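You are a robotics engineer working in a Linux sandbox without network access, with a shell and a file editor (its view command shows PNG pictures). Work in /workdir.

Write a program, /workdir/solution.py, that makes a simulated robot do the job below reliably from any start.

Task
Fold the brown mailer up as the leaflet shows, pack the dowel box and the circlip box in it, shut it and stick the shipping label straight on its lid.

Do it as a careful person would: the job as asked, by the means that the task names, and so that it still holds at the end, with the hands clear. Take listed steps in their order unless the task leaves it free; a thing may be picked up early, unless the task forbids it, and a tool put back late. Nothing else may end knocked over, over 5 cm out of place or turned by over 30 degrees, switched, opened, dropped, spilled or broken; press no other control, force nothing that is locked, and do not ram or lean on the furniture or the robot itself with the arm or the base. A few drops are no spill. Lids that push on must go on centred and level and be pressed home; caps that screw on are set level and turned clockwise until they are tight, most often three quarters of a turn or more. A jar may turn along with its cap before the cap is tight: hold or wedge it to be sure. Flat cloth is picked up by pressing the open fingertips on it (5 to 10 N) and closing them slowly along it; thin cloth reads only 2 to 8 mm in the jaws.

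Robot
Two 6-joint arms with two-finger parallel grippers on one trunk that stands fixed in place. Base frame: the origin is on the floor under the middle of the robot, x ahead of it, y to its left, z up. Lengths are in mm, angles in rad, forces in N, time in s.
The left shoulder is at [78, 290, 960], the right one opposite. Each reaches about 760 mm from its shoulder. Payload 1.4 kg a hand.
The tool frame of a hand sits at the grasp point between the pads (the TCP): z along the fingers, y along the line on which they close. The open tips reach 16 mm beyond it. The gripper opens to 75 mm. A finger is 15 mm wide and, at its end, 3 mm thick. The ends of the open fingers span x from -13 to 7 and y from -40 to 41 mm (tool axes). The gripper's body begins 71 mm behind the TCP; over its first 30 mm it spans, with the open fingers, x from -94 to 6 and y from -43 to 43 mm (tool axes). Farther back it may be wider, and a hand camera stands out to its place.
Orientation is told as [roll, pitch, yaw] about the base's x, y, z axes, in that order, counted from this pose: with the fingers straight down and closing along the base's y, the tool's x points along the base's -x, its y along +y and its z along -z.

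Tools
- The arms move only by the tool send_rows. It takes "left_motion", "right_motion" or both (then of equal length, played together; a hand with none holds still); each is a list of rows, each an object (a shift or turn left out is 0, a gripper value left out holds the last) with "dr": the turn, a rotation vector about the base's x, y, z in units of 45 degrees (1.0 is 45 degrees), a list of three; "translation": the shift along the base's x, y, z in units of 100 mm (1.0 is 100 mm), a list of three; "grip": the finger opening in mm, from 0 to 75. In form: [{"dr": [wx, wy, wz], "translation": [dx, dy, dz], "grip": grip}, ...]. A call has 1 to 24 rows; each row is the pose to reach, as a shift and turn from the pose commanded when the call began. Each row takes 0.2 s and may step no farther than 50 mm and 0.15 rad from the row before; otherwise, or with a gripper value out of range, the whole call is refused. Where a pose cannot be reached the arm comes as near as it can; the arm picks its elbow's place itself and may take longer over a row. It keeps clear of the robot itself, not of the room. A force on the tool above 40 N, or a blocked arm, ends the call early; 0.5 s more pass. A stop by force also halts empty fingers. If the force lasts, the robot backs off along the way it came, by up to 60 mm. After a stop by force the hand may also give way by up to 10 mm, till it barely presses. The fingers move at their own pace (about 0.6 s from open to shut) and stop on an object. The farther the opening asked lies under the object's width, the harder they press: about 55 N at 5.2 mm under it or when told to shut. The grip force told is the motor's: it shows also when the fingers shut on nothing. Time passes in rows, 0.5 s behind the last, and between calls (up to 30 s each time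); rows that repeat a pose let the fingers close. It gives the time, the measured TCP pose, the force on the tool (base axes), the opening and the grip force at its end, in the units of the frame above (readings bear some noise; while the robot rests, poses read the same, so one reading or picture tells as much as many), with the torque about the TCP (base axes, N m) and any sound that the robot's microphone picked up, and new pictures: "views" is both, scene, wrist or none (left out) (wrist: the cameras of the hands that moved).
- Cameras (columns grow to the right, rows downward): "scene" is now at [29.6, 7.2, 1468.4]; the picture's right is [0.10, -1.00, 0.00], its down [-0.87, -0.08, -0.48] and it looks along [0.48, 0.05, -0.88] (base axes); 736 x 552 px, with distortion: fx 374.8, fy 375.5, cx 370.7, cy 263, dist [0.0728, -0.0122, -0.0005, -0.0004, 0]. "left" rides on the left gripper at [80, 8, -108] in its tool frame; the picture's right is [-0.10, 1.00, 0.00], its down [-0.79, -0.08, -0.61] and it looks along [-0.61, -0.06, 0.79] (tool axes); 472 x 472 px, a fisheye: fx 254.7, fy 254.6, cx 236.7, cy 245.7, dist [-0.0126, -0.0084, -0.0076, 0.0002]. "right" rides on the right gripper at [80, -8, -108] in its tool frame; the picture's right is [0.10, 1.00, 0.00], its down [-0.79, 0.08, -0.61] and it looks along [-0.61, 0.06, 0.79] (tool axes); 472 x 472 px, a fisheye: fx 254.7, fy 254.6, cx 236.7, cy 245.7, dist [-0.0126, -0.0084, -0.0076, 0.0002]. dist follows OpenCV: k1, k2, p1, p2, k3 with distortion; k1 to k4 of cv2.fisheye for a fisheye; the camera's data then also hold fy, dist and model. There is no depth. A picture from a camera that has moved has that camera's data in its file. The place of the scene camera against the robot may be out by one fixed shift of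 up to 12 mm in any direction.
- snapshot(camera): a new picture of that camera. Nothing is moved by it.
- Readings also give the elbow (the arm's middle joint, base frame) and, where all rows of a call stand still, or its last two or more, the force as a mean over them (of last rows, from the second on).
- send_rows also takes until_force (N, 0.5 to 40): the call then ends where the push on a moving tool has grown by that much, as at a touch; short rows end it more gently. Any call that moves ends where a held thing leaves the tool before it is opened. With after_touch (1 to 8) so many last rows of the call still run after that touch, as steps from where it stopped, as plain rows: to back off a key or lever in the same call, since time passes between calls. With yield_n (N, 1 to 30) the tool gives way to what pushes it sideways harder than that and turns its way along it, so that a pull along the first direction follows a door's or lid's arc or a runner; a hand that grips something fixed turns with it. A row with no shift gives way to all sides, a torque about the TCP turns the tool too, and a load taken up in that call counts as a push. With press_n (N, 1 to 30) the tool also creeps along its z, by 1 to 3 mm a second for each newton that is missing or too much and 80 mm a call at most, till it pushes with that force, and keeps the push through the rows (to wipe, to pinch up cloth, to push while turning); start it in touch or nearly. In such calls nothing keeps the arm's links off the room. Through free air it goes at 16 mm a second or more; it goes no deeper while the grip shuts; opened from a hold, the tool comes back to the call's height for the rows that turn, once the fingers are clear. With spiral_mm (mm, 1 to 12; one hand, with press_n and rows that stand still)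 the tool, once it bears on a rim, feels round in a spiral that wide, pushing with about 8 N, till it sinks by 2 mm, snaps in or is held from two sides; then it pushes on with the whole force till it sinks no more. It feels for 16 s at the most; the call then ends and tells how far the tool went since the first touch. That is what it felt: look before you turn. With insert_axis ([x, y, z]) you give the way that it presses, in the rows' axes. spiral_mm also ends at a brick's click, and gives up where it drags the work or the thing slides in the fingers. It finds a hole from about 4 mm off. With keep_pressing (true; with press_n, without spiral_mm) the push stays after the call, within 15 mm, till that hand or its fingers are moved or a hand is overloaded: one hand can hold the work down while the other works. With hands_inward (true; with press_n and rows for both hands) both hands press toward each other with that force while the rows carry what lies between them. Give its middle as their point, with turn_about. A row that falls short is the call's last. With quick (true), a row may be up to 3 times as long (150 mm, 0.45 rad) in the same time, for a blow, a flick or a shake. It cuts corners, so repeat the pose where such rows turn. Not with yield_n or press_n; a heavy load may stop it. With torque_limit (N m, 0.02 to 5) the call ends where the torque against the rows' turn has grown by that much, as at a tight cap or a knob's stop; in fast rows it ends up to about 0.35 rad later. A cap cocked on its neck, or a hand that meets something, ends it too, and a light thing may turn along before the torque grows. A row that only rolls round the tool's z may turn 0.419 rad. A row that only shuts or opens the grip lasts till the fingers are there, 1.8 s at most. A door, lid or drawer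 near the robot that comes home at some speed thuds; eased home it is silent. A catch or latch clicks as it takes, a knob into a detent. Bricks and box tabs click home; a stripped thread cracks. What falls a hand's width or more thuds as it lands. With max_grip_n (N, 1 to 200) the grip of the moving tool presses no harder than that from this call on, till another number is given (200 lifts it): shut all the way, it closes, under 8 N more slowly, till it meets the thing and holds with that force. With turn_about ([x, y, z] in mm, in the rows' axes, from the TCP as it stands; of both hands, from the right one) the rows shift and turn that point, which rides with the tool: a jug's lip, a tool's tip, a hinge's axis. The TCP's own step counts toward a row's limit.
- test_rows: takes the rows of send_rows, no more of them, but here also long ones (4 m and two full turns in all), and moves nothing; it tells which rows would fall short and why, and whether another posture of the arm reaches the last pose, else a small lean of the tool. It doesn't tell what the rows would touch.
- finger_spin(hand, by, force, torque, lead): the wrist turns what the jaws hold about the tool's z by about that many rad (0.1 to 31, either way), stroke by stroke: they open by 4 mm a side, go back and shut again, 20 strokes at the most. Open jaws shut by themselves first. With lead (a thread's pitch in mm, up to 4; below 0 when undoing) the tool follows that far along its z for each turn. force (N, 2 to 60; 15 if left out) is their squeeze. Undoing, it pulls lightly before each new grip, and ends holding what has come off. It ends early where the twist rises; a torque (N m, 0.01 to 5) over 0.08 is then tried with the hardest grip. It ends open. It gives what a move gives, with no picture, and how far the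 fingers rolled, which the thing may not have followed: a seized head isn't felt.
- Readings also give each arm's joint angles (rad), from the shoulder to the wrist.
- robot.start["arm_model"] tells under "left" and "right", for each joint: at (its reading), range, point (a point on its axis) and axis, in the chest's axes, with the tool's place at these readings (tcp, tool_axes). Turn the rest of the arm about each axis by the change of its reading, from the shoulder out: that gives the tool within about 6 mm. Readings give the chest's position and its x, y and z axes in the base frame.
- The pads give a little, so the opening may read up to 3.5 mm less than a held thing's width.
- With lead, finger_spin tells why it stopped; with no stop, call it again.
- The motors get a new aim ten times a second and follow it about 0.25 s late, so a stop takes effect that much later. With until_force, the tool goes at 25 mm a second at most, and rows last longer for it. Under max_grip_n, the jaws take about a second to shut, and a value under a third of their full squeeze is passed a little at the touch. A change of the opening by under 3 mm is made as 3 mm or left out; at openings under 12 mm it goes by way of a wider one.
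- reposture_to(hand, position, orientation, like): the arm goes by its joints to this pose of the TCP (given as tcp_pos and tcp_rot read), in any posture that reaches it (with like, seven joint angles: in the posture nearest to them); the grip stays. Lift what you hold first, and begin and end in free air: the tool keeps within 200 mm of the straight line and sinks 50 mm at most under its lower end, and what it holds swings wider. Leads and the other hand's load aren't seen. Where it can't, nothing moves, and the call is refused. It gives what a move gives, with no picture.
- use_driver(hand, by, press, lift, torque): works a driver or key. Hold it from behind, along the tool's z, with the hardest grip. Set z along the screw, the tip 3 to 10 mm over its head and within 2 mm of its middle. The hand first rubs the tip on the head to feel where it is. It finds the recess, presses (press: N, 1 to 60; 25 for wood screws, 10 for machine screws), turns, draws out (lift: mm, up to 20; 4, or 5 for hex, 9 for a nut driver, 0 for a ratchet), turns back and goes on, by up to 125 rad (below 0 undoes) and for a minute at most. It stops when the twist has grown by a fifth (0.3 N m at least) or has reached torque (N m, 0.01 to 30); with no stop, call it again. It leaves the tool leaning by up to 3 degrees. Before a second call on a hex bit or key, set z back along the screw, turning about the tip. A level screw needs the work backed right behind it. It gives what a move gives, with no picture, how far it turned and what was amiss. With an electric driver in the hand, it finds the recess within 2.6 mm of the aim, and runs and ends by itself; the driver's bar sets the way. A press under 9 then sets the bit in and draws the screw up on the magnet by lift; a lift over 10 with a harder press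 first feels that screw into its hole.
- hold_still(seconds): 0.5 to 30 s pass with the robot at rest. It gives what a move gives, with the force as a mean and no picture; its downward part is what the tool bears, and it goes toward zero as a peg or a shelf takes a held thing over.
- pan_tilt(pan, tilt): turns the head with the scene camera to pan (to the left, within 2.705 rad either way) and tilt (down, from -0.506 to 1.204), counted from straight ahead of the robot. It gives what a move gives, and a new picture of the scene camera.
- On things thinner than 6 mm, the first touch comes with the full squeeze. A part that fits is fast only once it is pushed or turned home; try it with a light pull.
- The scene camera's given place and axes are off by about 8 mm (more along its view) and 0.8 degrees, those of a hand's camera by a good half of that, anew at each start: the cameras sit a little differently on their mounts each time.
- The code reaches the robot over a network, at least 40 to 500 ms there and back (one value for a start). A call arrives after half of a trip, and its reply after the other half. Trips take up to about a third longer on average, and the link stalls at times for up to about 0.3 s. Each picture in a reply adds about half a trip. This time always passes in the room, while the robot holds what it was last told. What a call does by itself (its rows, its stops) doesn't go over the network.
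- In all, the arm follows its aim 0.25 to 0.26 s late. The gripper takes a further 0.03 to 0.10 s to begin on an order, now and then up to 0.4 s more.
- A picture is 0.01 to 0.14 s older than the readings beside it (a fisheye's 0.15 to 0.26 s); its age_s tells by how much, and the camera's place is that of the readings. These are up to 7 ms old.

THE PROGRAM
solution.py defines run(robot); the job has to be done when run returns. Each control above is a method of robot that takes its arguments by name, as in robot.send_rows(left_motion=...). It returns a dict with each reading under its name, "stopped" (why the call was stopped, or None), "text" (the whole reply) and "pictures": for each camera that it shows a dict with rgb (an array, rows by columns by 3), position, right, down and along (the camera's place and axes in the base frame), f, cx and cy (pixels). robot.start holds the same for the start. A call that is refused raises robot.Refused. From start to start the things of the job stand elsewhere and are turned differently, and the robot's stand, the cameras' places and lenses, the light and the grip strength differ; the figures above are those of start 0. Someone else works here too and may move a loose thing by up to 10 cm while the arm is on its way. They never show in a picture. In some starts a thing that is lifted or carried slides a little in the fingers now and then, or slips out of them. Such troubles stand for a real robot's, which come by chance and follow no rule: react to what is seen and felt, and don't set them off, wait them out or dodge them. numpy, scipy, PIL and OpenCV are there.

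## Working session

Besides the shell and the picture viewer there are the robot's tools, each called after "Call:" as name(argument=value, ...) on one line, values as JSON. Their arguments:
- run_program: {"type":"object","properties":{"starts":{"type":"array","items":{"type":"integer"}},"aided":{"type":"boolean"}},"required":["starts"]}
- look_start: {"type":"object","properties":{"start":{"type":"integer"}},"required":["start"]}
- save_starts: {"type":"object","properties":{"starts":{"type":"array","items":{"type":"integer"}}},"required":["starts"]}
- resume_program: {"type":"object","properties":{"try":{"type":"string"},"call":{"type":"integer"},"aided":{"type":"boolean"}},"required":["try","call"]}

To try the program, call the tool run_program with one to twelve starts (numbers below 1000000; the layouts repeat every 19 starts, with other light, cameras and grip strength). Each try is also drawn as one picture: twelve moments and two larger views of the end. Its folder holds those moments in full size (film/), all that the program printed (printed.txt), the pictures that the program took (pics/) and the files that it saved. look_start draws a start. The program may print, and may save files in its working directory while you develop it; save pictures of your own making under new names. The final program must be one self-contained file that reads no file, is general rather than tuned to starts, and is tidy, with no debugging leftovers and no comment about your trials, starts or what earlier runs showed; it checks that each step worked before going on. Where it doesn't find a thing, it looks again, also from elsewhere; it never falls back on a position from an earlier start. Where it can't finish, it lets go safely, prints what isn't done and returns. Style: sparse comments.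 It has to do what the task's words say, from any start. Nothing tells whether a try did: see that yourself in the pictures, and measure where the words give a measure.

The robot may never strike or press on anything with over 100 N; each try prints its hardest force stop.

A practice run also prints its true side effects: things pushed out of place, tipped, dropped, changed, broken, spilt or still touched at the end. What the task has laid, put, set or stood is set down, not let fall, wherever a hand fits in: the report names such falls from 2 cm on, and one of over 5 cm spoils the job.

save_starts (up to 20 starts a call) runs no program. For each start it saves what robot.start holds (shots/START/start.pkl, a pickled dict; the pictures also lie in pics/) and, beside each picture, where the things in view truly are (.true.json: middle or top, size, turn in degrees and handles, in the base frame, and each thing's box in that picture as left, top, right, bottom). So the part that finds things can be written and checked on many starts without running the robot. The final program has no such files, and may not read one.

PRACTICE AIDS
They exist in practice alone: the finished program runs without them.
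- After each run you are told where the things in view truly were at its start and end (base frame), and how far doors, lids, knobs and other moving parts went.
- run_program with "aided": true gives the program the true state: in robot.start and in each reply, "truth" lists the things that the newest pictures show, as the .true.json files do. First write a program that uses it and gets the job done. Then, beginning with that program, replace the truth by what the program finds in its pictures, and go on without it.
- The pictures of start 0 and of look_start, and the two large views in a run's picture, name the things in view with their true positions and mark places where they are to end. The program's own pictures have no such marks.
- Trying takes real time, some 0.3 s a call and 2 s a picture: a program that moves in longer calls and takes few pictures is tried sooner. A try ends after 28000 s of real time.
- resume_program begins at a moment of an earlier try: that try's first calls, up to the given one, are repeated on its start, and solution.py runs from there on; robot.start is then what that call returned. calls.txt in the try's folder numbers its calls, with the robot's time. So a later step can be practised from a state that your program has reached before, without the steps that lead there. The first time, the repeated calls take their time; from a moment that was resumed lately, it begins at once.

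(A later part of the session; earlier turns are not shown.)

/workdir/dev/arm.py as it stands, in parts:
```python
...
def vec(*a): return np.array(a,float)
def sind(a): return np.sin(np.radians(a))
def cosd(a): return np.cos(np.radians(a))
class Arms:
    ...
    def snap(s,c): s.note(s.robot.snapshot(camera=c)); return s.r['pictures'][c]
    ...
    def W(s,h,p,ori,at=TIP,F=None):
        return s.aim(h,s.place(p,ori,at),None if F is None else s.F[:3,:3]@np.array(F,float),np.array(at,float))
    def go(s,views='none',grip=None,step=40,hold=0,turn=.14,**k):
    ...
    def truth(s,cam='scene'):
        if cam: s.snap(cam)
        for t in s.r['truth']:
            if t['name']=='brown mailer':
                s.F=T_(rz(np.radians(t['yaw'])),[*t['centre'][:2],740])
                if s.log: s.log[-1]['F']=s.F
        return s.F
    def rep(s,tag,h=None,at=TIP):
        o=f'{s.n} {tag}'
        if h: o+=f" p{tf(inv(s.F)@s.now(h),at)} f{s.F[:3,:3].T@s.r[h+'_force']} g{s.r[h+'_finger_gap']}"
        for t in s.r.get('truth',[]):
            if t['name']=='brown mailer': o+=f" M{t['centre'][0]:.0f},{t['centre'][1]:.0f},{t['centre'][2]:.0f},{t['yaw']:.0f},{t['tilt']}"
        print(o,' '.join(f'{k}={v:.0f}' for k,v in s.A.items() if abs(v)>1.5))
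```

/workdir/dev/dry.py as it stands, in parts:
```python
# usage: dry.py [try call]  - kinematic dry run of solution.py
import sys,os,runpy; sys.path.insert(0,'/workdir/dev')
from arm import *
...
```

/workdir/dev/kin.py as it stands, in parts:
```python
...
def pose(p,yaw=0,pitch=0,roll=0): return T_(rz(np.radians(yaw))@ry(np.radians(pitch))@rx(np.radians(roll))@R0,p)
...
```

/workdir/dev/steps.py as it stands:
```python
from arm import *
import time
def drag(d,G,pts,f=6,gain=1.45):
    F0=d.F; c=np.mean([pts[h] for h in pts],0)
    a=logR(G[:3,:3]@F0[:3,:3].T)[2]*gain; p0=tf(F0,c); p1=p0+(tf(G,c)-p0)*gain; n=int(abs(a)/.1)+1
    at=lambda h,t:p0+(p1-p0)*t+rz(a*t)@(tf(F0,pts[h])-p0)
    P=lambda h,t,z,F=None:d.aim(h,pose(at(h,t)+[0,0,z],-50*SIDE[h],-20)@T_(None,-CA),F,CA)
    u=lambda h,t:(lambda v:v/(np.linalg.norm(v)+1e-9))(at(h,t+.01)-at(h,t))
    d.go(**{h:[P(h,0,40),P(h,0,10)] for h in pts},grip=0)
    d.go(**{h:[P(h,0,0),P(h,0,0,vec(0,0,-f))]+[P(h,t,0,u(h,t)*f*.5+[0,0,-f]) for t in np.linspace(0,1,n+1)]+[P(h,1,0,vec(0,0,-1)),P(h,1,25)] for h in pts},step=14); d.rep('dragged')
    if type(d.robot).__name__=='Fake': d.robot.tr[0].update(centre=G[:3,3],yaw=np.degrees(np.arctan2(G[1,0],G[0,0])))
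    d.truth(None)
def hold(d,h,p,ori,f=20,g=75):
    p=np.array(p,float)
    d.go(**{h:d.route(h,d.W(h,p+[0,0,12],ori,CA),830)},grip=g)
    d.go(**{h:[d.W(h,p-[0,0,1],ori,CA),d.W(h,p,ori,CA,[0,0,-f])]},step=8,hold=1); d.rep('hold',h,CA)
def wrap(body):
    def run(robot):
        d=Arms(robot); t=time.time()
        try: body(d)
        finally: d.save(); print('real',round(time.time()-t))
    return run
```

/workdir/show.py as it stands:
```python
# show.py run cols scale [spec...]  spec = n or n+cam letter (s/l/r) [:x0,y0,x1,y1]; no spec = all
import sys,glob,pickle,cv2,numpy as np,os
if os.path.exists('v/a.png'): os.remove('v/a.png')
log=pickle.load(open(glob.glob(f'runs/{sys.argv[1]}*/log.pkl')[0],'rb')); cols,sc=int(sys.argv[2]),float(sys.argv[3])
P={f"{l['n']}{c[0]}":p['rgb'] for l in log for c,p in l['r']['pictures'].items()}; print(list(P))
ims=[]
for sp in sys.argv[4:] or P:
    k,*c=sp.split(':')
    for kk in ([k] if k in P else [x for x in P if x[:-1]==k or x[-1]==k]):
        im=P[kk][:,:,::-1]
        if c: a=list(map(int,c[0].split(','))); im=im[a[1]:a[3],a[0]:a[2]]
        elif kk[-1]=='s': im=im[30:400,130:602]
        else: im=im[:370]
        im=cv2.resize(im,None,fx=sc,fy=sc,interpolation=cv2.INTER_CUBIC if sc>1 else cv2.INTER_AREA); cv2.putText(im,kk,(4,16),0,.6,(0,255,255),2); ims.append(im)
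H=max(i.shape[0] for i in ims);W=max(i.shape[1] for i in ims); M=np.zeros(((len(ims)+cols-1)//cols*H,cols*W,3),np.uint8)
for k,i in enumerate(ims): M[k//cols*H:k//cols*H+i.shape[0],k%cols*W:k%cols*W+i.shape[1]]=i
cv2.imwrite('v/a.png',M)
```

View /workdir/v/a.png

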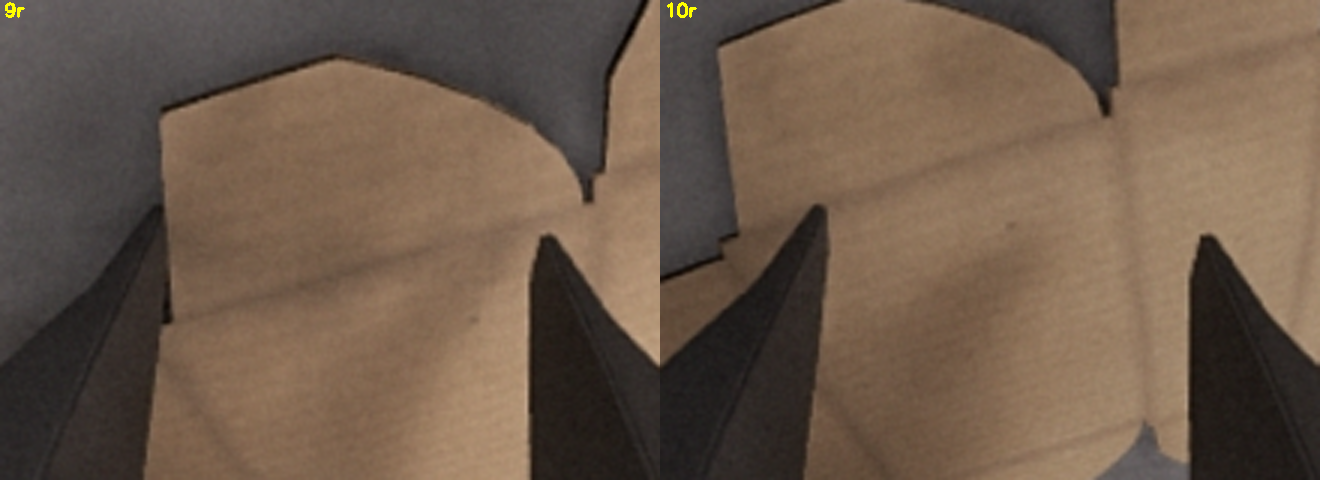

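```bash
cd /workdir && cat > solution.py <<'E'
import sys; sys.path.insert(0,'/workdir/dev')
from steps import *
@wrap
def run(d):
    d.go(left=pose([330,250,900],-60,-20),right=pose([330,-200,900],0,-20),grip=75)
    d.truth()
    hold(d,'left',(-20,0,3),(-80,-30,0),22)
    d.truth(None)
    h='right'; e=vec(215.5,0,0); out=vec(1,0,0); first=True
    for pit in(7,0,-8,-16):
        at=vec(-3,-37.5,14.5); dz=max(0,(tf(pose([0,0,0],0,pit),at)-tf(pose([0,0,0],0,pit),CA))[2]); e[2]=dz
        for roll,yaw in((3,0),(3,6),(3,-6),(-3,0),(12,0),(22,0)):
            ori=(yaw,pit,roll); g=40 if roll<0 else 75
            if roll<0: continue
            if first: d.go(right=d.W(h,e+out*7+[0,0,40],ori,at),views='wrist'); first=False
            P=[d.W(h,e+out*7+[0,0,8],ori,at)]+[d.W(h,e+out*7,ori,at,[0,0,-3])]*2+[d.W(h,e,ori,at,-out*6+[0,0,-2.5])]*2+[d.W(h,e+[0,0,z],ori,at,-out*5) for z in(2,7,14)]
            d.go(right=P,step=12,hold=1); d.rep(f'p{pit} r{roll} y{yaw}',h,at)
            d.go(right=d.W(h,e+out*9+[0,0,12],ori,at)); d.truth(None)
E
python dev/dry.py 2>&1 | tail -20 | cut -c1-200
```

```text
DRY call 36: hands gap 93 body height 81 plate 18
DRY call 37: hands gap 99 body height 96 plate 17
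DRY call 38: hands gap 90 body height 81 plate 14
DRY call 39: hands gap 99 body height 96 plate 12
DRY call 40: hands gap 93 body height 81 plate 17
DRY call 41: hands gap 99 body height 96 plate 19
DRY call 42: hands gap 99 body height 79 plate 14
DRY call 43: hands gap 99 body height 94 plate 15
DRY call 44: hands gap 99 body height 73 plate 12
DRY call 45: hands gap 99 body height 88 plate 14
real 15
dry ok 45 calls 88 s
```

Call:
run_program(starts=[0], aided=true)

```text
start 0: the program ran to its end; ended at 102 s after 45 calls; force stops 1, the hardest at 40 N; side effects: mb mailer is still touched; picture: runs/019_start0/film.png
truly, at the start (base frame, mm): brown mailer middle [323.0, 43.0, 741.0], turned -91.0 degrees; dowel box middle [564.0, -256.0, 748.0], turned -102.0 degrees; brown mailer inside top [327.0, 42.0, 743.0], turned -91.0 degrees; circlip box middle [464.0, -216.0, 749.0], turned -3.0 degrees; shipping label middle [511.0, 326.0, 815.0], turned -60.0 degrees; brown mailer left outer wall middle [325.0, 162.0, 741.0], turned to -0.0 degrees (shut 90.0, open 0.0); brown mailer left wall top middle [326.0, 195.0, 741.0], turned to 0.0 degrees (shut 90.0, open 0.0); brown mailer left front ear middle [242.0, 153.0, 741.0], turned to -0.0 degrees (shut 90.0, open 0.0); brown mailer left inner wall middle [326.0, 229.0, 741.0], turned to 0.0 degrees (shut 90.0, open 0.0); brown mailer left back ear middle [408.0, 150.0, 741.0], turned to 0.0 degrees (shut 90.0, open 0.0); brown mailer front wall middle [239.0, 44.0, 741.0], turned to 0.0 degrees (shut 90.0, open 0.0); brown mailer back wall middle [408.0, 41.0, 741.0], turned to -0.0 degrees (shut 90.0, open 0.0); brown mailer left lid wing middle [493.0, 139.0, 741.0], turned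 to 0.0 degrees (shut 90.0, open 0.0); brown mailer lid middle [491.0, 40.0, 741.0], turned to -0.0 degrees (shut 90.0, open 0.0); brown mailer right front ear middle [238.0, -65.0, 741.0], turned to -0.0 degrees (shut 90.0, open 0.0); brown mailer right outer wall middle [321.0, -76.0, 741.0], turned to -0.0 degrees (shut 90.0, open 0.0)
truly, at the end (base frame, mm): brown mailer middle [324.0, 48.0, 741.0], turned -90.0 degrees; dowel box middle [564.0, -256.0, 748.0], turned -102.0 degrees; brown mailer inside top [328.0, 48.0, 743.0], turned -90.0 degrees; circlip box middle [464.0, -216.0, 749.0], turned -3.0 degrees; shipping label middle [511.0, 326.0, 815.0], turned -60.0 degrees; brown mailer right inner wall middle [323.0, -138.0, 743.0], turned to 1.1 degrees (shut 90.0, open 0.0); brown mailer right wall top middle [323.0, -105.0, 742.0], turned to 1.0 degrees (shut 90.0, open 0.0); brown mailer right outer wall middle [323.0, -71.0, 742.0], turned to 0.1 degrees (shut 90.0, open 0.0); brown mailer front wall middle [240.0, 49.0, 742.0], turned to 0.2 degrees (shut 90.0, open 0.0); brown mailer back wall middle [409.0, 47.0, 742.0], turned to 0.0 degrees (shut 90.0, open 0.0); brown mailer left outer wall middle [325.0, 167.0, 742.0], turned to 0.0 degrees (shut 90.0, open 0.0); brown mailer right front ear middle [240.0, -60.0, 742.0], turned to 0.0 degrees (shut 90.0, open 0.0); brown mailer left front ear middle [242.0, 157.0, 742.0], turned to 0.0 degrees (shut 90.0, open 0.0); brown mailer left back ear middle [408.0, 156.0, 742.0], turned to 0.0 degrees (shut 90.0, open 0.0); brown mailer left wall top middle [325.0, 201.0, 742.0], turned to -0.0 degrees (shut 90.0, open 0.0); brown mailer right back ear middle [407.0, -61.0, 742.0], turned to 0.0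 degrees (shut 90.0, open 0.0)
truly, parts that move: brown mailer left outer wall turns from 90 (shut) to 0 (open) degrees: -0 at the start, -0 to 0.2 on the way, 0 at the end; brown mailer left wall top turns from 90 (shut) to 0 (open) degrees: 0 at the start, 0 to 0 on the way, -0 at the end; brown mailer left front ear turns from 90 (shut) to 0 (open) degrees: -0 at the start, -0 to -0 on the way, 0 at the end; brown mailer left inner wall turns from 90 (shut) to 0 (open) degrees: 0 at the start, 0 to 0 on the way, -0 at the end; brown mailer left back ear turns from 90 (shut) to 0 (open) degrees: 0 at the start, 0 to 0 on the way, 0 at the end; brown mailer front wall turns from 90 (shut) to 0 (open) degrees: 0 at the start, 0 to 0.2 on the way, 0.2 at the end; brown mailer back wall turns from 90 (shut) to 0 (open) degrees: -0 at the start, -0 to -0 on the way, 0 at the end; brown mailer left lid wing turns from 90 (shut) to 0 (open) degrees: 0 at the start, 0 to 0 on the way, 0 at the end
4 hold p[-26.3  -3.3   0.3] f[-0.8 -0.5 22.6] g74.9 M323,43,741,-91,0 
6 p7 r3 y0 p[211.9   1.3  11.2] f[ 3.4  0.4 -0.1] g74.9 M323,43,741,-91,0 row=3
8 p7 r3 y6 p[212.    0.8  12.5] f[4.4 0.3 0.7] g74.9 M323,43,741,-91,0 riw=2 rwt=2 row=4
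10 p7 r3 y-6 p[212.9   0.1  11.8] f[ 3.4 -0.  -0.6] g74.9 M323,43,741,-91,0 riw=2 rwt=2 row=4
12 p7 r12 y0 p[212.6   0.   10.9] f[ 4.7  0.1 -0.8] g74.9 M323,43,741,-91,0 rwt=2 row=3
14 p7 r22 y0 p[212.4   3.1  13.8] f[ 4.4  0.3 -0.8] g74.9 M323,43,741,-91,0 riw=2 rwt=2 row=4
16 p0 r3 y0 p[211.2  -0.3  13.9] f[ 3.6  0.5 -0.4] g74.9 M323,43,741,-91,0 riw=2 rwt=2 row=4
18 p0 r3 y6 p[212.1   0.4  13.2] f[ 3.4 -0.  -0.3] g74.9 M323,43,741,-91,0 riw=2 rwt=2 row=4
20 p0 r3 y-6 p[211.7  -1.4  13.2] f[ 4.3  0.4 -0.8] g74.9 M323,43,741,-91,0 riw=2 rwt=2 row=4
22 p0 r12 y0 p[211.7   0.   13.6] f[ 4.1 -0.2 -0.1] g74.9 M323,43,741,-91,0 riw=2 rwt=2 row=4
24 p0 r22 y0 p[212.4   0.5  14.1] f[ 4.1  0.7 -0.2] g74.9 M323,43,741,-91,0 riw=2 rwt=2 row=4
26 p-8 r3 y0 p[211.3  -1.9  14. ] f[ 3.9 -0.2 -0.4] g74.9 M323,43,741,-91,0 riw=2 rwt=2 row=4
28 p-8 r3 y6 p[212.2  -1.7  13. ] f[3.9 0.2 0.1] g74.9 M323,43,741,-91,0 riw=2 rwt=2 row=4
30 p-8 r3 y-6 p[211.9  -2.5  14.6] f[ 4.   0.5 -1. ] g74.9 M323,43,741,-91,0 riw=2 rwt=3 row=4
32 p-8 r12 y0 p[212.   -2.9  14.7] f[ 4.7 -0.5  0.5] g74.9 M323,43,741,-91,0 riw=2 rwt=2 row=4
34 p-8 r22 y0 p[212.1  -1.6  16.5] f[ 2.9 -0.7 -0.8] g74.9 M323,43,741,-91,0 riw=2 rwt=2 row=4
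36 p-16 r3 y0 p[211.4  -4.5  15.3] f[ 3.3 -0.9  0.2] g74.9 M323,43,741,-91,0 riw=2 rwt=2 row=4
38 p-16 r3 y6 p[194.    4.2  19.9] f[0.7 0.3 0.3] g74.9 M323,43,741,-91,0 
40 p-16 r3 y-6 p[211.6  -3.8  15.1] f[ 2.5 -1.2 -1.2] g74.9 M323,43,741,-91,0 riw=2 rwt=2 row=4
42 !! stopped in row 11 (left hand): the force on the tool passed its limit at 40 N (the readings are from after the stop); the commanded pose is now the measured one
42 p-16 r12 y0 p[214.9  -3.5   6. ] f[ 0.4  0.8 -1.1] g74.9 M324,43,741,-91,0 
44 p-16 r22 y0 p[207.4  -3.7  16.9] f[ 2.8 -0.6 -0.5] g74.9 M324,48,741,-90,0 riw=2 rwt=2 row=4
real 106
```

```bash
cd /workdir && cat > solution.py <<'E'
import sys; sys.path.insert(0,'/workdir/dev')
from steps import *
@wrap
def run(d):
    d.truth(None)
    h='right'; out=vec(.346,.938,0); first=True
    for X,pit,roll,yaw,f in((108,-8,8,70,6),(108,-8,8,76,6),(108,-8,8,64,6),(108,-4,3,70,4),(95,-8,8,70,6),(118,-8,8,70,6),(122,-8,8,55,6),(108,-8,8,70,9)):
        at=vec(7,-37.5,16); e=vec(X+5,195+(129.5-X-5)*.369,0); ori=(yaw,pit,roll)
        if first: d.go(right=d.W(h,e+out*7+[0,0,40],ori,at),views='wrist'); first=False
        P=[d.W(h,e+out*7+[0,0,8],ori,at)]+[d.W(h,e+out*7,ori,at,[0,0,-3])]*2+[d.W(h,e,ori,at,-out*(f+1)+[0,0,-2.5])]*2+[d.W(h,e+[0,0,z],ori,at,-out*f) for z in(2,7)]
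        d.go(right=P,step=12,hold=1); d.rep(f'{X} p{pit} r{roll} y{yaw}',h,at)
        d.go(right=d.W(h,e+[0,0,16],ori,at,-out*f),step=5,views='wrist' if X==108 and f==6 else 'none'); d.rep(f'    ',h,at)
        d.go(right=d.W(h,e+out*9+[0,0,14],ori,at)); d.truth(None)
E
python dev/dry.py 018 7 2>&1 | tail -20 | cut -c1-200
```

```text
restored 0.0 7 /workdir/runs/018_start0/cmd.pkl
real 5
dry ok 32 calls 44 s
```

Call:
resume_program(try="018_start0", call=7, aided=true)

```text
start 0: the program ran to its end; ended at 70 s after 25 calls; force stops 0; side effects: mb mailer is still touched; mb mailer front is still touched; picture: runs/020_start0/film.png
truly, at the start (base frame, mm): brown mailer middle [323.0, 43.0, 741.0], turned -91.0 degrees; dowel box middle [564.0, -256.0, 748.0], turned -102.0 degrees; brown mailer inside top [327.0, 42.0, 743.0], turned -91.0 degrees; circlip box middle [464.0, -216.0, 749.0], turned -3.0 degrees; shipping label middle [511.0, 326.0, 815.0], turned -60.0 degrees; brown mailer left outer wall middle [325.0, 162.0, 741.0], turned to -0.0 degrees (shut 90.0, open 0.0); brown mailer left wall top middle [326.0, 195.0, 741.0], turned to 0.0 degrees (shut 90.0, open 0.0); brown mailer left front ear middle [242.0, 153.0, 741.0], turned to -0.0 degrees (shut 90.0, open 0.0); brown mailer left inner wall middle [326.0, 229.0, 741.0], turned to 0.0 degrees (shut 90.0, open 0.0); brown mailer left back ear middle [408.0, 150.0, 741.0], turned to 0.0 degrees (shut 90.0, open 0.0); brown mailer front wall middle [239.0, 44.0, 741.0], turned to 0.0 degrees (shut 90.0, open 0.0); brown mailer back wall middle [408.0, 41.0, 741.0], turned to -0.0 degrees (shut 90.0, open 0.0); brown mailer left lid wing middle [493.0, 139.0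, 741.0], turned to 0.0 degrees (shut 90.0, open 0.0); brown mailer lid middle [491.0, 40.0, 741.0], turned to -0.0 degrees (shut 90.0, open 0.0); brown mailer right front ear middle [238.0, -65.0, 741.0], turned to -0.0 degrees (shut 90.0, open 0.0); brown mailer right outer wall middle [321.0, -76.0, 741.0], turned to -0.0 degrees (shut 90.0, open 0.0)
truly, at the end (base frame, mm): brown mailer middle [356.0, 78.0, 741.0], turned -113.0 degrees; dowel box middle [564.0, -256.0, 748.0], turned -102.0 degrees; brown mailer inside top [359.0, 76.0, 743.0], turned -113.0 degrees; circlip box middle [464.0, -216.0, 749.0], turned -3.0 degrees; shipping label middle [511.0, 326.0, 815.0], turned -60.0 degrees; brown mailer right lid wing middle [470.0, -80.0, 742.0], turned to 1.2 degrees (shut 90.0, open 0.0); brown mailer front wall middle [279.0, 111.0, 741.0], turned to -0.0 degrees (shut 90.0, open 0.0); brown mailer left front ear middle [323.0, 211.0, 742.0], turned to 0.0 degrees (shut 90.0, open 0.0); brown mailer right back ear middle [389.0, -55.0, 742.0], turned to 0.0 degrees (shut 90.0, open 0.0); brown mailer left outer wall middle [403.0, 187.0, 741.0], turned to 0.0 degrees (shut 90.0, open 0.0); brown mailer lid middle [509.0, 11.0, 742.0], turned to -0.0 degrees (shut 90.0, open 0.0); brown mailer tuck flap middle [582.0, -20.0, 742.0], turned to 0.0 degrees (shut 90.0, open 0.0); brown mailer left wall top middle [417.0, 218.0, 742.0], turned to 0.4 degrees (shut 90.0, open 0.0); brown mailer back wall middle [433.0, 44.0, 742.0], turned to 0.0 degrees (shut 90.0, open 0.0); brown mailer right front ear middle [236.0, 11.0, 742.0], turned to 0.0 degrees (shut 90.0, open 0.0); brown mailer left inner wall middle [430.0, 249.0, 742.0], turned to -0.0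 degrees (shut 90.0, open 0.0)
truly, parts that move: brown mailer left outer wall turns from 90 (shut) to 0 (open) degrees: -0 at the start, -0 to -0 on the way, 0 at the end; brown mailer left wall top turns from 90 (shut) to 0 (open) degrees: 0 at the start, 0 to 0.4 on the way, 0.4 at the end; brown mailer left front ear turns from 90 (shut) to 0 (open) degrees: -0 at the start, -0 to -0 on the way, 0 at the end; brown mailer left inner wall turns from 90 (shut) to 0 (open) degrees: 0 at the start, 0 to 0 on the way, -0 at the end; brown mailer left back ear turns from 90 (shut) to 0 (open) degrees: 0 at the start, 0 to 0.1 on the way, 0.1 at the end; brown mailer front wall turns from 90 (shut) to 0 (open) degrees: 0 at the start, 0 to 0 on the way, -0 at the end; brown mailer back wall turns from 90 (shut) to 0 (open) degrees: -0 at the start, -0.1 to 2.6 on the way, 0 at the end; brown mailer left lid wing turns from 90 (shut) to 0 (open) degrees: 0 at the start, 0 to 0.1 on the way, 0.1 at the end
restored 0.0 7 /workdir/runs/018_start0/cmd.pkl
9 108 p-8 r8 y70 p[114.  194.2   0.2] f[2.2 4.8 0.1] g74.9 M356,78,742,-113,0 
10      p[113.8 194.4   8.1] f[ 1.5  5.9 -0.5] g74.9 M356,78,742,-113,0 bw=2
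12 108 p-8 r8 y76 p[113.  196.2   1. ] f[ 1.5  6.7 -1.4] g74.9 M356,78,742,-113,0 
13      p[104.1 165.3   8. ] f[-0.8  0.   0.2] g74.9 M356,78,742,-113,0 
15 108 p-8 r8 y64 p[111.5 194.4   1. ] f[ 2.8  3.9 -0.6] g74.9 M356,78,742,-113,0 
16      p[111.3 194.6   8.7] f[ 1.4  4.1 -0.4] g74.9 M356,78,742,-113,0 rlw=2 bw=2
18 108 p-4 r3 y70 p[113.6 195.3   3.4] f[-0.8  5.4  0.1] g74.9 M356,78,742,-113,0 
19      p[113.4 194.8   7.9] f[ 1.9  3.  -0.5] g74.9 M356,78,742,-113,0 rlw=2 bw=2
21 95 p-8 r8 y70 p[100.2 199.5  -0.5] f[2.2 4.4 0.3] g74.9 M356,78,742,-113,0 
22      p[ 99.3 199.1   6.9] f[2.2 3.4 0.1] g74.9 M356,78,742,-113,0 bw=2
24 118 p-8 r8 y70 p[122.7 191.7   1.2] f[ 1.5  5.7 -1.8] g74.9 M356,78,742,-113,0 
25      p[123.3 191.2   8.7] f[ 1.9  4.5 -0.2] g74.9 M356,78,742,-113,0 rlw=3 bw=2
27 122 p-8 r8 y55 p[126.2 189.1   1. ] f[3.8 2.9 0.2] g74.9 M356,78,742,-113,0 
28      p[126.3 189.   10.2] f[2.1 3.3 0.3] g74.9 M356,78,742,-113,0 rlw=3 lid=2 bw=3
30 108 p-8 r8 y70 p[114.  192.6  -0.5] f[3.9 7.6 0.2] g74.9 M356,78,742,-113,0 
31      p[113.9 192.6   9.3] f[ 3.2  7.1 -1.6] g74.9 M356,78,742,-113,0 rlw=2 lid=2 bw=2
real 52
```

```bash
cd /workdir
cat > solution.py <<'E'
import sys; sys.path.insert(0,'/workdir/dev')
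from steps import *
@wrap
def run(d):
    d.truth(None)
    h='right'; out=vec(.346,.938,0); X=108
    at=vec(7,-37.5,16); e=vec(X,195+(129.5-X)*.369,0); ori=(64,-8,8); f=6
    d.go(right=d.W(h,e+out*7+[0,0,40],ori,at),views='wrist')
    P=[d.W(h,e+out*7+[0,0,8],ori,at)]+[d.W(h,e+out*7,ori,at,[0,0,-3])]*2+[d.W(h,e,ori,at,-out*(f+1)+[0,0,-2.5])]*2+[d.W(h,e+[0,0,z],ori,at,-out*f) for z in(2,7,12,17,22)]
    d.go(right=P,step=12,hold=1); d.rep('pick',h,at)
    def E(a):
        b=a*.65; return vec(108,54+61*cosd(a)+88*cosd(a+b),61*sind(a)+88*sind(a+b))
    for aa in((8,10,12),(15,20,25),(30,35,40),(45,50,55,60)):
        d.go(right=[d.W(h,E(a),(64,-8-min(a,40)*.4,8+min(a,30)*.3),at,-out*max(1.5,7-a*.2)) for a in aa],step=7,views='wrist'); d.rep(f'up {aa[-1]}',h,at)
    d.snap('scene')
E
python dev/dry.py 018 7 2>&1 | tail -20 | cut -c1-200
```

```text
restored 0.0 7 /workdir/runs/018_start0/cmd.pkl
real 2
dry ok 14 calls 15 s
```

Call:
resume_program(try="018_start0", call=7, aided=true)

```text
start 0: the program ran to its end; ended at 35 s after 7 calls; force stops 0; side effects: mb mailer is still touched; mb mailer front is still touched; picture: runs/021_start0/film.png
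truly, at the start (base frame, mm): brown mailer middle [323.0, 43.0, 741.0], turned -91.0 degrees; dowel box middle [564.0, -256.0, 748.0], turned -102.0 degrees; brown mailer inside top [327.0, 42.0, 743.0], turned -91.0 degrees; circlip box middle [464.0, -216.0, 749.0], turned -3.0 degrees; shipping label middle [511.0, 326.0, 815.0], turned -60.0 degrees; brown mailer left outer wall middle [325.0, 162.0, 741.0], turned to -0.0 degrees (shut 90.0, open 0.0); brown mailer left wall top middle [326.0, 195.0, 741.0], turned to 0.0 degrees (shut 90.0, open 0.0); brown mailer left front ear middle [242.0, 153.0, 741.0], turned to -0.0 degrees (shut 90.0, open 0.0); brown mailer left inner wall middle [326.0, 229.0, 741.0], turned to 0.0 degrees (shut 90.0, open 0.0); brown mailer left back ear middle [408.0, 150.0, 741.0], turned to 0.0 degrees (shut 90.0, open 0.0); brown mailer front wall middle [239.0, 44.0, 741.0], turned to 0.0 degrees (shut 90.0, open 0.0); brown mailer back wall middle [408.0, 41.0, 741.0], turned to -0.0 degrees (shut 90.0, open 0.0); brown mailer left lid wing middle [493.0, 139.0, 741.0], turned to 0.0 degrees (shut 90.0, open 0.0); brown mailer lid middle [491.0, 40.0, 741.0], turned to -0.0 degrees (shut 90.0, open 0.0); brown mailer right front ear middle [238.0, -65.0, 741.0], turned to -0.0 degrees (shut 90.0, open 0.0); brown mailer right outer wall middle [321.0, -76.0, 741.0], turned to -0.0 degrees (shut 90.0, open 0.0)
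truly, at the end (base frame, mm): brown mailer middle [356.0, 78.0, 742.0], turned -113.0 degrees; dowel box middle [564.0, -256.0, 748.0], turned -102.0 degrees; brown mailer inside top [360.0, 76.0, 743.0], turned -113.0 degrees; circlip box middle [464.0, -216.0, 749.0], turned -3.0 degrees; shipping label middle [511.0, 326.0, 815.0], turned -60.0 degrees; brown mailer front wall middle [279.0, 111.0, 741.0], turned to -0.0 degrees (shut 90.0, open 0.0); brown mailer left front ear middle [323.0, 211.0, 742.0], turned to 0.0 degrees (shut 90.0, open 0.0); brown mailer left outer wall middle [403.0, 187.0, 742.0], turned to 0.0 degrees (shut 90.0, open 0.0); brown mailer left wall top middle [417.0, 218.0, 742.0], turned to 0.4 degrees (shut 90.0, open 0.0); brown mailer right front ear middle [236.0, 11.0, 742.0], turned to 0.0 degrees (shut 90.0, open 0.0); brown mailer back wall middle [434.0, 44.0, 742.0], turned to 0.1 degrees (shut 90.0, open 0.0); brown mailer left inner wall middle [430.0, 248.0, 742.0], turned to -0.0 degrees (shut 90.0, open 0.0); brown mailer left back ear middle [475.0, 144.0, 742.0], turned to 0.1 degrees (shut 90.0, open 0.0); brown mailer right outer wall middle [309.0, -31.0, 742.0], turned to -0.0 degrees (shut 90.0, open 0.0); brown mailer right back ear middle [389.0, -55.0, 742.0], turned to 0.0 degrees (shut 90.0, open 0.0); brown mailer right wall top middle [295.0, -63.0, 742.0], turned to 0.3 degrees (shut 90.0, open 0.0)
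truly, parts that move: brown mailer left outer wall turns from 90 (shut) to 0 (open) degrees: -0 at the start, -0 to -0 on the way, 0 at the end; brown mailer left wall top turns from 90 (shut) to 0 (open) degrees: 0 at the start, 0 to 0.4 on the way, 0.4 at the end; brown mailer left front ear turns from 90 (shut) to 0 (open) degrees: -0 at the start, -0 to -0 on the way, 0 at the end; brown mailer left inner wall turns from 90 (shut) to 0 (open) degrees: 0 at the start, 0 to 0 on the way, -0 at the end; brown mailer left back ear turns from 90 (shut) to 0 (open) degrees: 0 at the start, 0 to 0.1 on the way, 0.1 at the end; brown mailer front wall turns from 90 (shut) to 0 (open) degrees: 0 at the start, 0 to 0.3 on the way, -0 at the end; brown mailer back wall turns from 90 (shut) to 0 (open) degrees: -0 at the start, -0 to 9.2 on the way, 0.1 at the end; brown mailer left lid wing turns from 90 (shut) to 0 (open) degrees: 0 at the start, 0 to 0 on the way, 0 at the end
restored 0.0 7 /workdir/runs/018_start0/cmd.pkl
9 pick p[108.3 194.8  16. ] f[ 2.9  4.9 -0.9] g74.9 M356,78,742,-113,0 rlw=3 lid=3 bw=4
10 up 12 p[108.6 192.9  37.8] f[ 0.6  4.5 -0.5] g74.9 M356,78,742,-113,0 rlw=6 lid=7 bw=9
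11 up 25 p[105.3 162.3  80.5] f[-3.1  1.5  0. ] g74.9 M356,78,742,-113,0 
12 up 40 p[106.3 127.3 116.5] f[-1.4  2.5 -0.8] g74.9 M356,78,742,-113,0 
13 up 60 p[106.9  62.7 137.3] f[ 2.3 -1.2 -0.8] g74.9 M356,78,742,-113,0 
real 19
```

```bash
cd /workdir && python show.py 021 3 1
```

```text
['8r', '10r', '11r', '12r', '13r', '14s']
```

View /workdir/v/a.png

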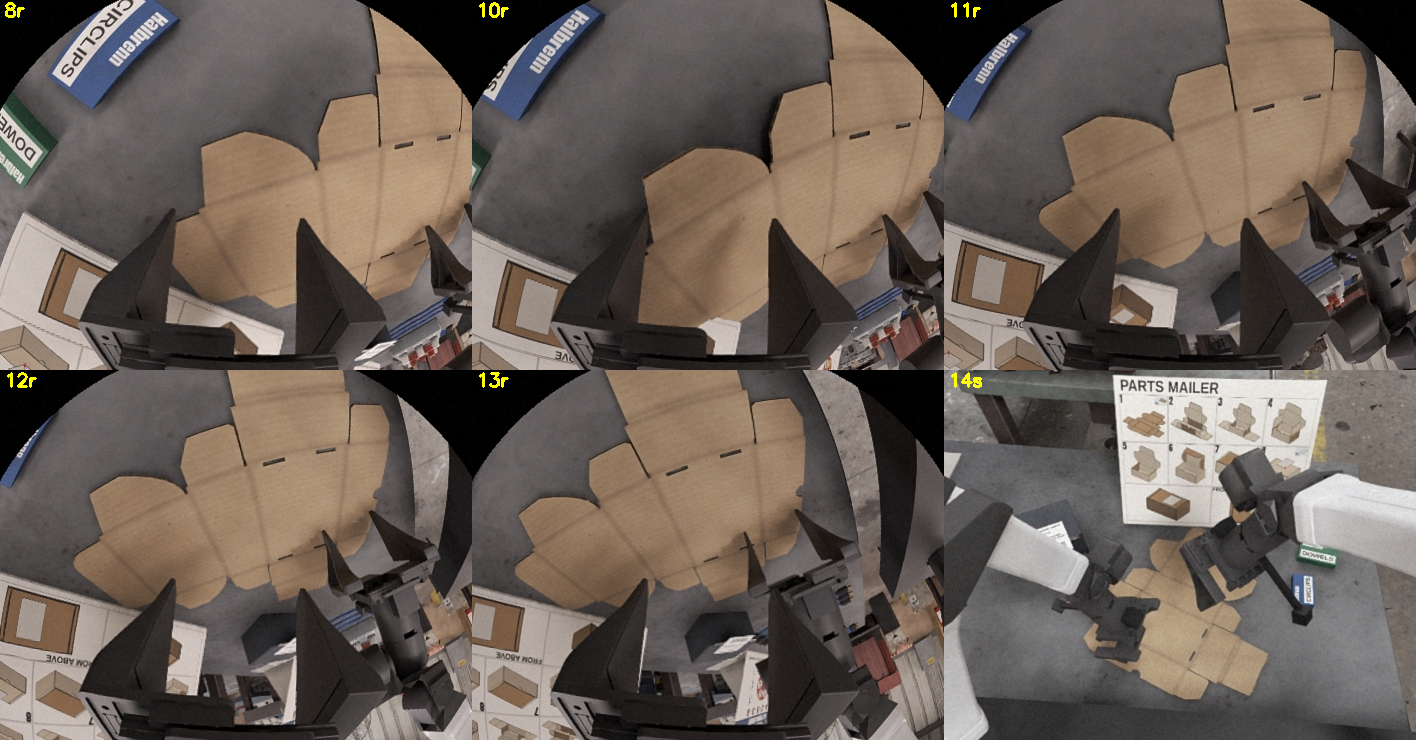

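```bash
cd /workdir && cat > solution.py <<'E'
import sys; sys.path.insert(0,'/workdir/dev')
from steps import *
@wrap
def run(d):
    d.truth(None)
    h='right'; out=vec(.346,.938,0); X=114
    at=vec(7,-37.5,16); e=vec(X,195+(129.5-X)*.369,0); ori=(64,-8,6); f=6
    d.go(right=d.W(h,e+out*7+[0,0,40],ori,at),views='wrist')
    P=[d.W(h,e+out*7+[0,0,8],ori,at)]+[d.W(h,e+out*7,ori,at,[0,0,-3])]*2+[d.W(h,e,ori,at,-out*(f+1)+[0,0,-2.5])]*2+[d.W(h,e+[0,0,z],ori,at,-out*f) for z in(2,7,12,17,22)]
    d.go(right=P,step=12,hold=1); d.rep('pick',h,at)
    U=lambda b:vec(0,cosd(b),sind(b)); R=e[1]-115
    for aa in((20,25,30),(35,40,45),(50,55,60),(65,70,75,80)):
        d.go(right=[d.W(h,vec(X,115,1)+U(b)*R,(64,-8-(b-15)*.35,6),at,-U(b*.6)*6-[1,0,0]) for b in aa],step=7); d.rep(f'up {aa[-1]}',h,at)
    d.snap('right')
    d.go(right=[d.W(h,[X+5,150,110],(64,-30,6),at),d.W(h,[X+60,190,110],(64,-30,6),at)],views='both'); d.rep('off',h,at)
E
python dev/dry.py 018 7 2>&1 | tail -20 | cut -c1-200
```

```text
restored 0.0 7 /workdir/runs/018_start0/cmd.pkl
real 2
dry ok 15 calls 12 s
```

Call:
resume_program(try="018_start0", call=7, aided=true)

```text
start 0: the program ran to its end; ended at 32 s after 8 calls; force stops 0; side effects: mb mailer is still touched; mb mailer front is still touched; picture: runs/022_start0/film.png
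truly, at the start (base frame, mm): brown mailer middle [323.0, 43.0, 741.0], turned -91.0 degrees; dowel box middle [564.0, -256.0, 748.0], turned -102.0 degrees; brown mailer inside top [327.0, 42.0, 743.0], turned -91.0 degrees; circlip box middle [464.0, -216.0, 749.0], turned -3.0 degrees; shipping label middle [511.0, 326.0, 815.0], turned -60.0 degrees; brown mailer left outer wall middle [325.0, 162.0, 741.0], turned to -0.0 degrees (shut 90.0, open 0.0); brown mailer left wall top middle [326.0, 195.0, 741.0], turned to 0.0 degrees (shut 90.0, open 0.0); brown mailer left front ear middle [242.0, 153.0, 741.0], turned to -0.0 degrees (shut 90.0, open 0.0); brown mailer left inner wall middle [326.0, 229.0, 741.0], turned to 0.0 degrees (shut 90.0, open 0.0); brown mailer left back ear middle [408.0, 150.0, 741.0], turned to 0.0 degrees (shut 90.0, open 0.0); brown mailer front wall middle [239.0, 44.0, 741.0], turned to 0.0 degrees (shut 90.0, open 0.0); brown mailer back wall middle [408.0, 41.0, 741.0], turned to -0.0 degrees (shut 90.0, open 0.0); brown mailer left lid wing middle [493.0, 139.0, 741.0], turned to 0.0 degrees (shut 90.0, open 0.0); brown mailer lid middle [491.0, 40.0, 741.0], turned to -0.0 degrees (shut 90.0, open 0.0); brown mailer right front ear middle [238.0, -65.0, 741.0], turned to -0.0 degrees (shut 90.0, open 0.0); brown mailer right outer wall middle [321.0, -76.0, 741.0], turned to -0.0 degrees (shut 90.0, open 0.0)
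truly, at the end (base frame, mm): brown mailer middle [354.0, 77.0, 742.0], turned -114.0 degrees; dowel box middle [564.0, -256.0, 748.0], turned -102.0 degrees; brown mailer inside top [358.0, 76.0, 743.0], turned -114.0 degrees; circlip box middle [464.0, -216.0, 749.0], turned -3.0 degrees; shipping label middle [511.0, 326.0, 815.0], turned -60.0 degrees; brown mailer front wall middle [278.0, 112.0, 741.0], turned to -0.0 degrees (shut 90.0, open 0.0); brown mailer left front ear middle [323.0, 210.0, 742.0], turned to 0.0 degrees (shut 90.0, open 0.0); brown mailer left outer wall middle [403.0, 186.0, 742.0], turned to 0.0 degrees (shut 90.0, open 0.0); brown mailer right lid wing middle [461.0, -80.0, 767.0], turned to -0.6 degrees (shut 90.0, open 0.0); brown mailer left wall top middle [417.0, 217.0, 742.0], turned to 0.4 degrees (shut 90.0, open 0.0); brown mailer right front ear middle [234.0, 12.0, 742.0], turned to 0.0 degrees (shut 90.0, open 0.0); brown mailer left inner wall middle [431.0, 247.0, 742.0], turned to -0.0 degrees (shut 90.0, open 0.0); brown mailer back wall middle [432.0, 42.0, 742.0], turned to -0.0 degrees (shut 90.0, open 0.0); brown mailer right back ear middle [386.0, -56.0, 742.0], turned to 0.0 degrees (shut 90.0, open 0.0); brown mailer left back ear middle [475.0, 142.0, 742.0], turned to 0.1 degrees (shut 90.0, open 0.0); brown mailer right outer wall middle [306.0, -31.0, 742.0], turned to 0.0 degrees (shut 90.0, open 0.0)
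truly, parts that move: brown mailer left outer wall turns from 90 (shut) to 0 (open) degrees: -0 at the start, -0 to -0 on the way, 0 at the end; brown mailer left wall top turns from 90 (shut) to 0 (open) degrees: 0 at the start, 0 to 0.4 on the way, 0.4 at the end; brown mailer left front ear turns from 90 (shut) to 0 (open) degrees: -0 at the start, -0 to -0 on the way, 0 at the end; brown mailer left inner wall turns from 90 (shut) to 0 (open) degrees: 0 at the start, 0 to 0 on the way, -0 at the end; brown mailer left back ear turns from 90 (shut) to 0 (open) degrees: 0 at the start, 0 to 0.1 on the way, 0.1 at the end; brown mailer front wall turns from 90 (shut) to 0 (open) degrees: 0 at the start, 0 to 0 on the way, -0 at the end; brown mailer back wall turns from 90 (shut) to 0 (open) degrees: -0 at the start, -0 to 14.4 on the way, -0 at the end; brown mailer left lid wing turns from 90 (shut) to 0 (open) degrees: 0 at the start, 0 to 0 on the way, 0 at the end
restored 0.0 7 /workdir/runs/018_start0/cmd.pkl
9 pick p[114.5 194.1  15.3] f[ 0.3  7.1 -1.1] g74.9 M356,78,742,-113,0 rlw=3 lid=3 bw=4
10 up 30 p[116.4 187.9  36.2] f[-0.7  6.5  0.2] g74.9 M355,77,742,-114,0 rlw=7 lid=7 bw=8
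11 up 45 p[117.4 180.2  54.3] f[1.  7.6 1.2] g74.9 M355,77,741,-114,0 rlw=11 lid=12 bw=12
12 up 60 p[117.5 169.3  70.4] f[0.6 7.4 2. ] g74.9 M354,77,741,-114,0 rlw=14 lid=20 bw=14
13 up 80 p[117.2 131.9  82.2] f[-0.   4.9  3.7] g74.9 M354,77,741,-114,0 rlw=14 lid=68
15 off p[172.6 192.9 109.5] f[ 0.5 -1.5  0.3] g74.9 M354,77,742,-114,0 lid=68
real 18
```

```bash
cd /workdir; ls; ls dev runs | head -80
```

```text
dev
mont.py
pics
runs
shots
show.py
solution.py
start0
v
dev:
__pycache__
arm.py
body.py
cal0.pkl
drv0.py
dry.py
exp.py
flat.py
geo.py
kin.py
seen.py
steps.py

runs:
002_start0
003_start0
004_start0
005_start0
006_start0
007_start0
008_start0
009_start0
010_start0
011_start0
012_start0
013_start0
014_start0
015_start0
016_start0
017_start0
018_start0
019_start0
020_start0
021_start0
022_start0
```

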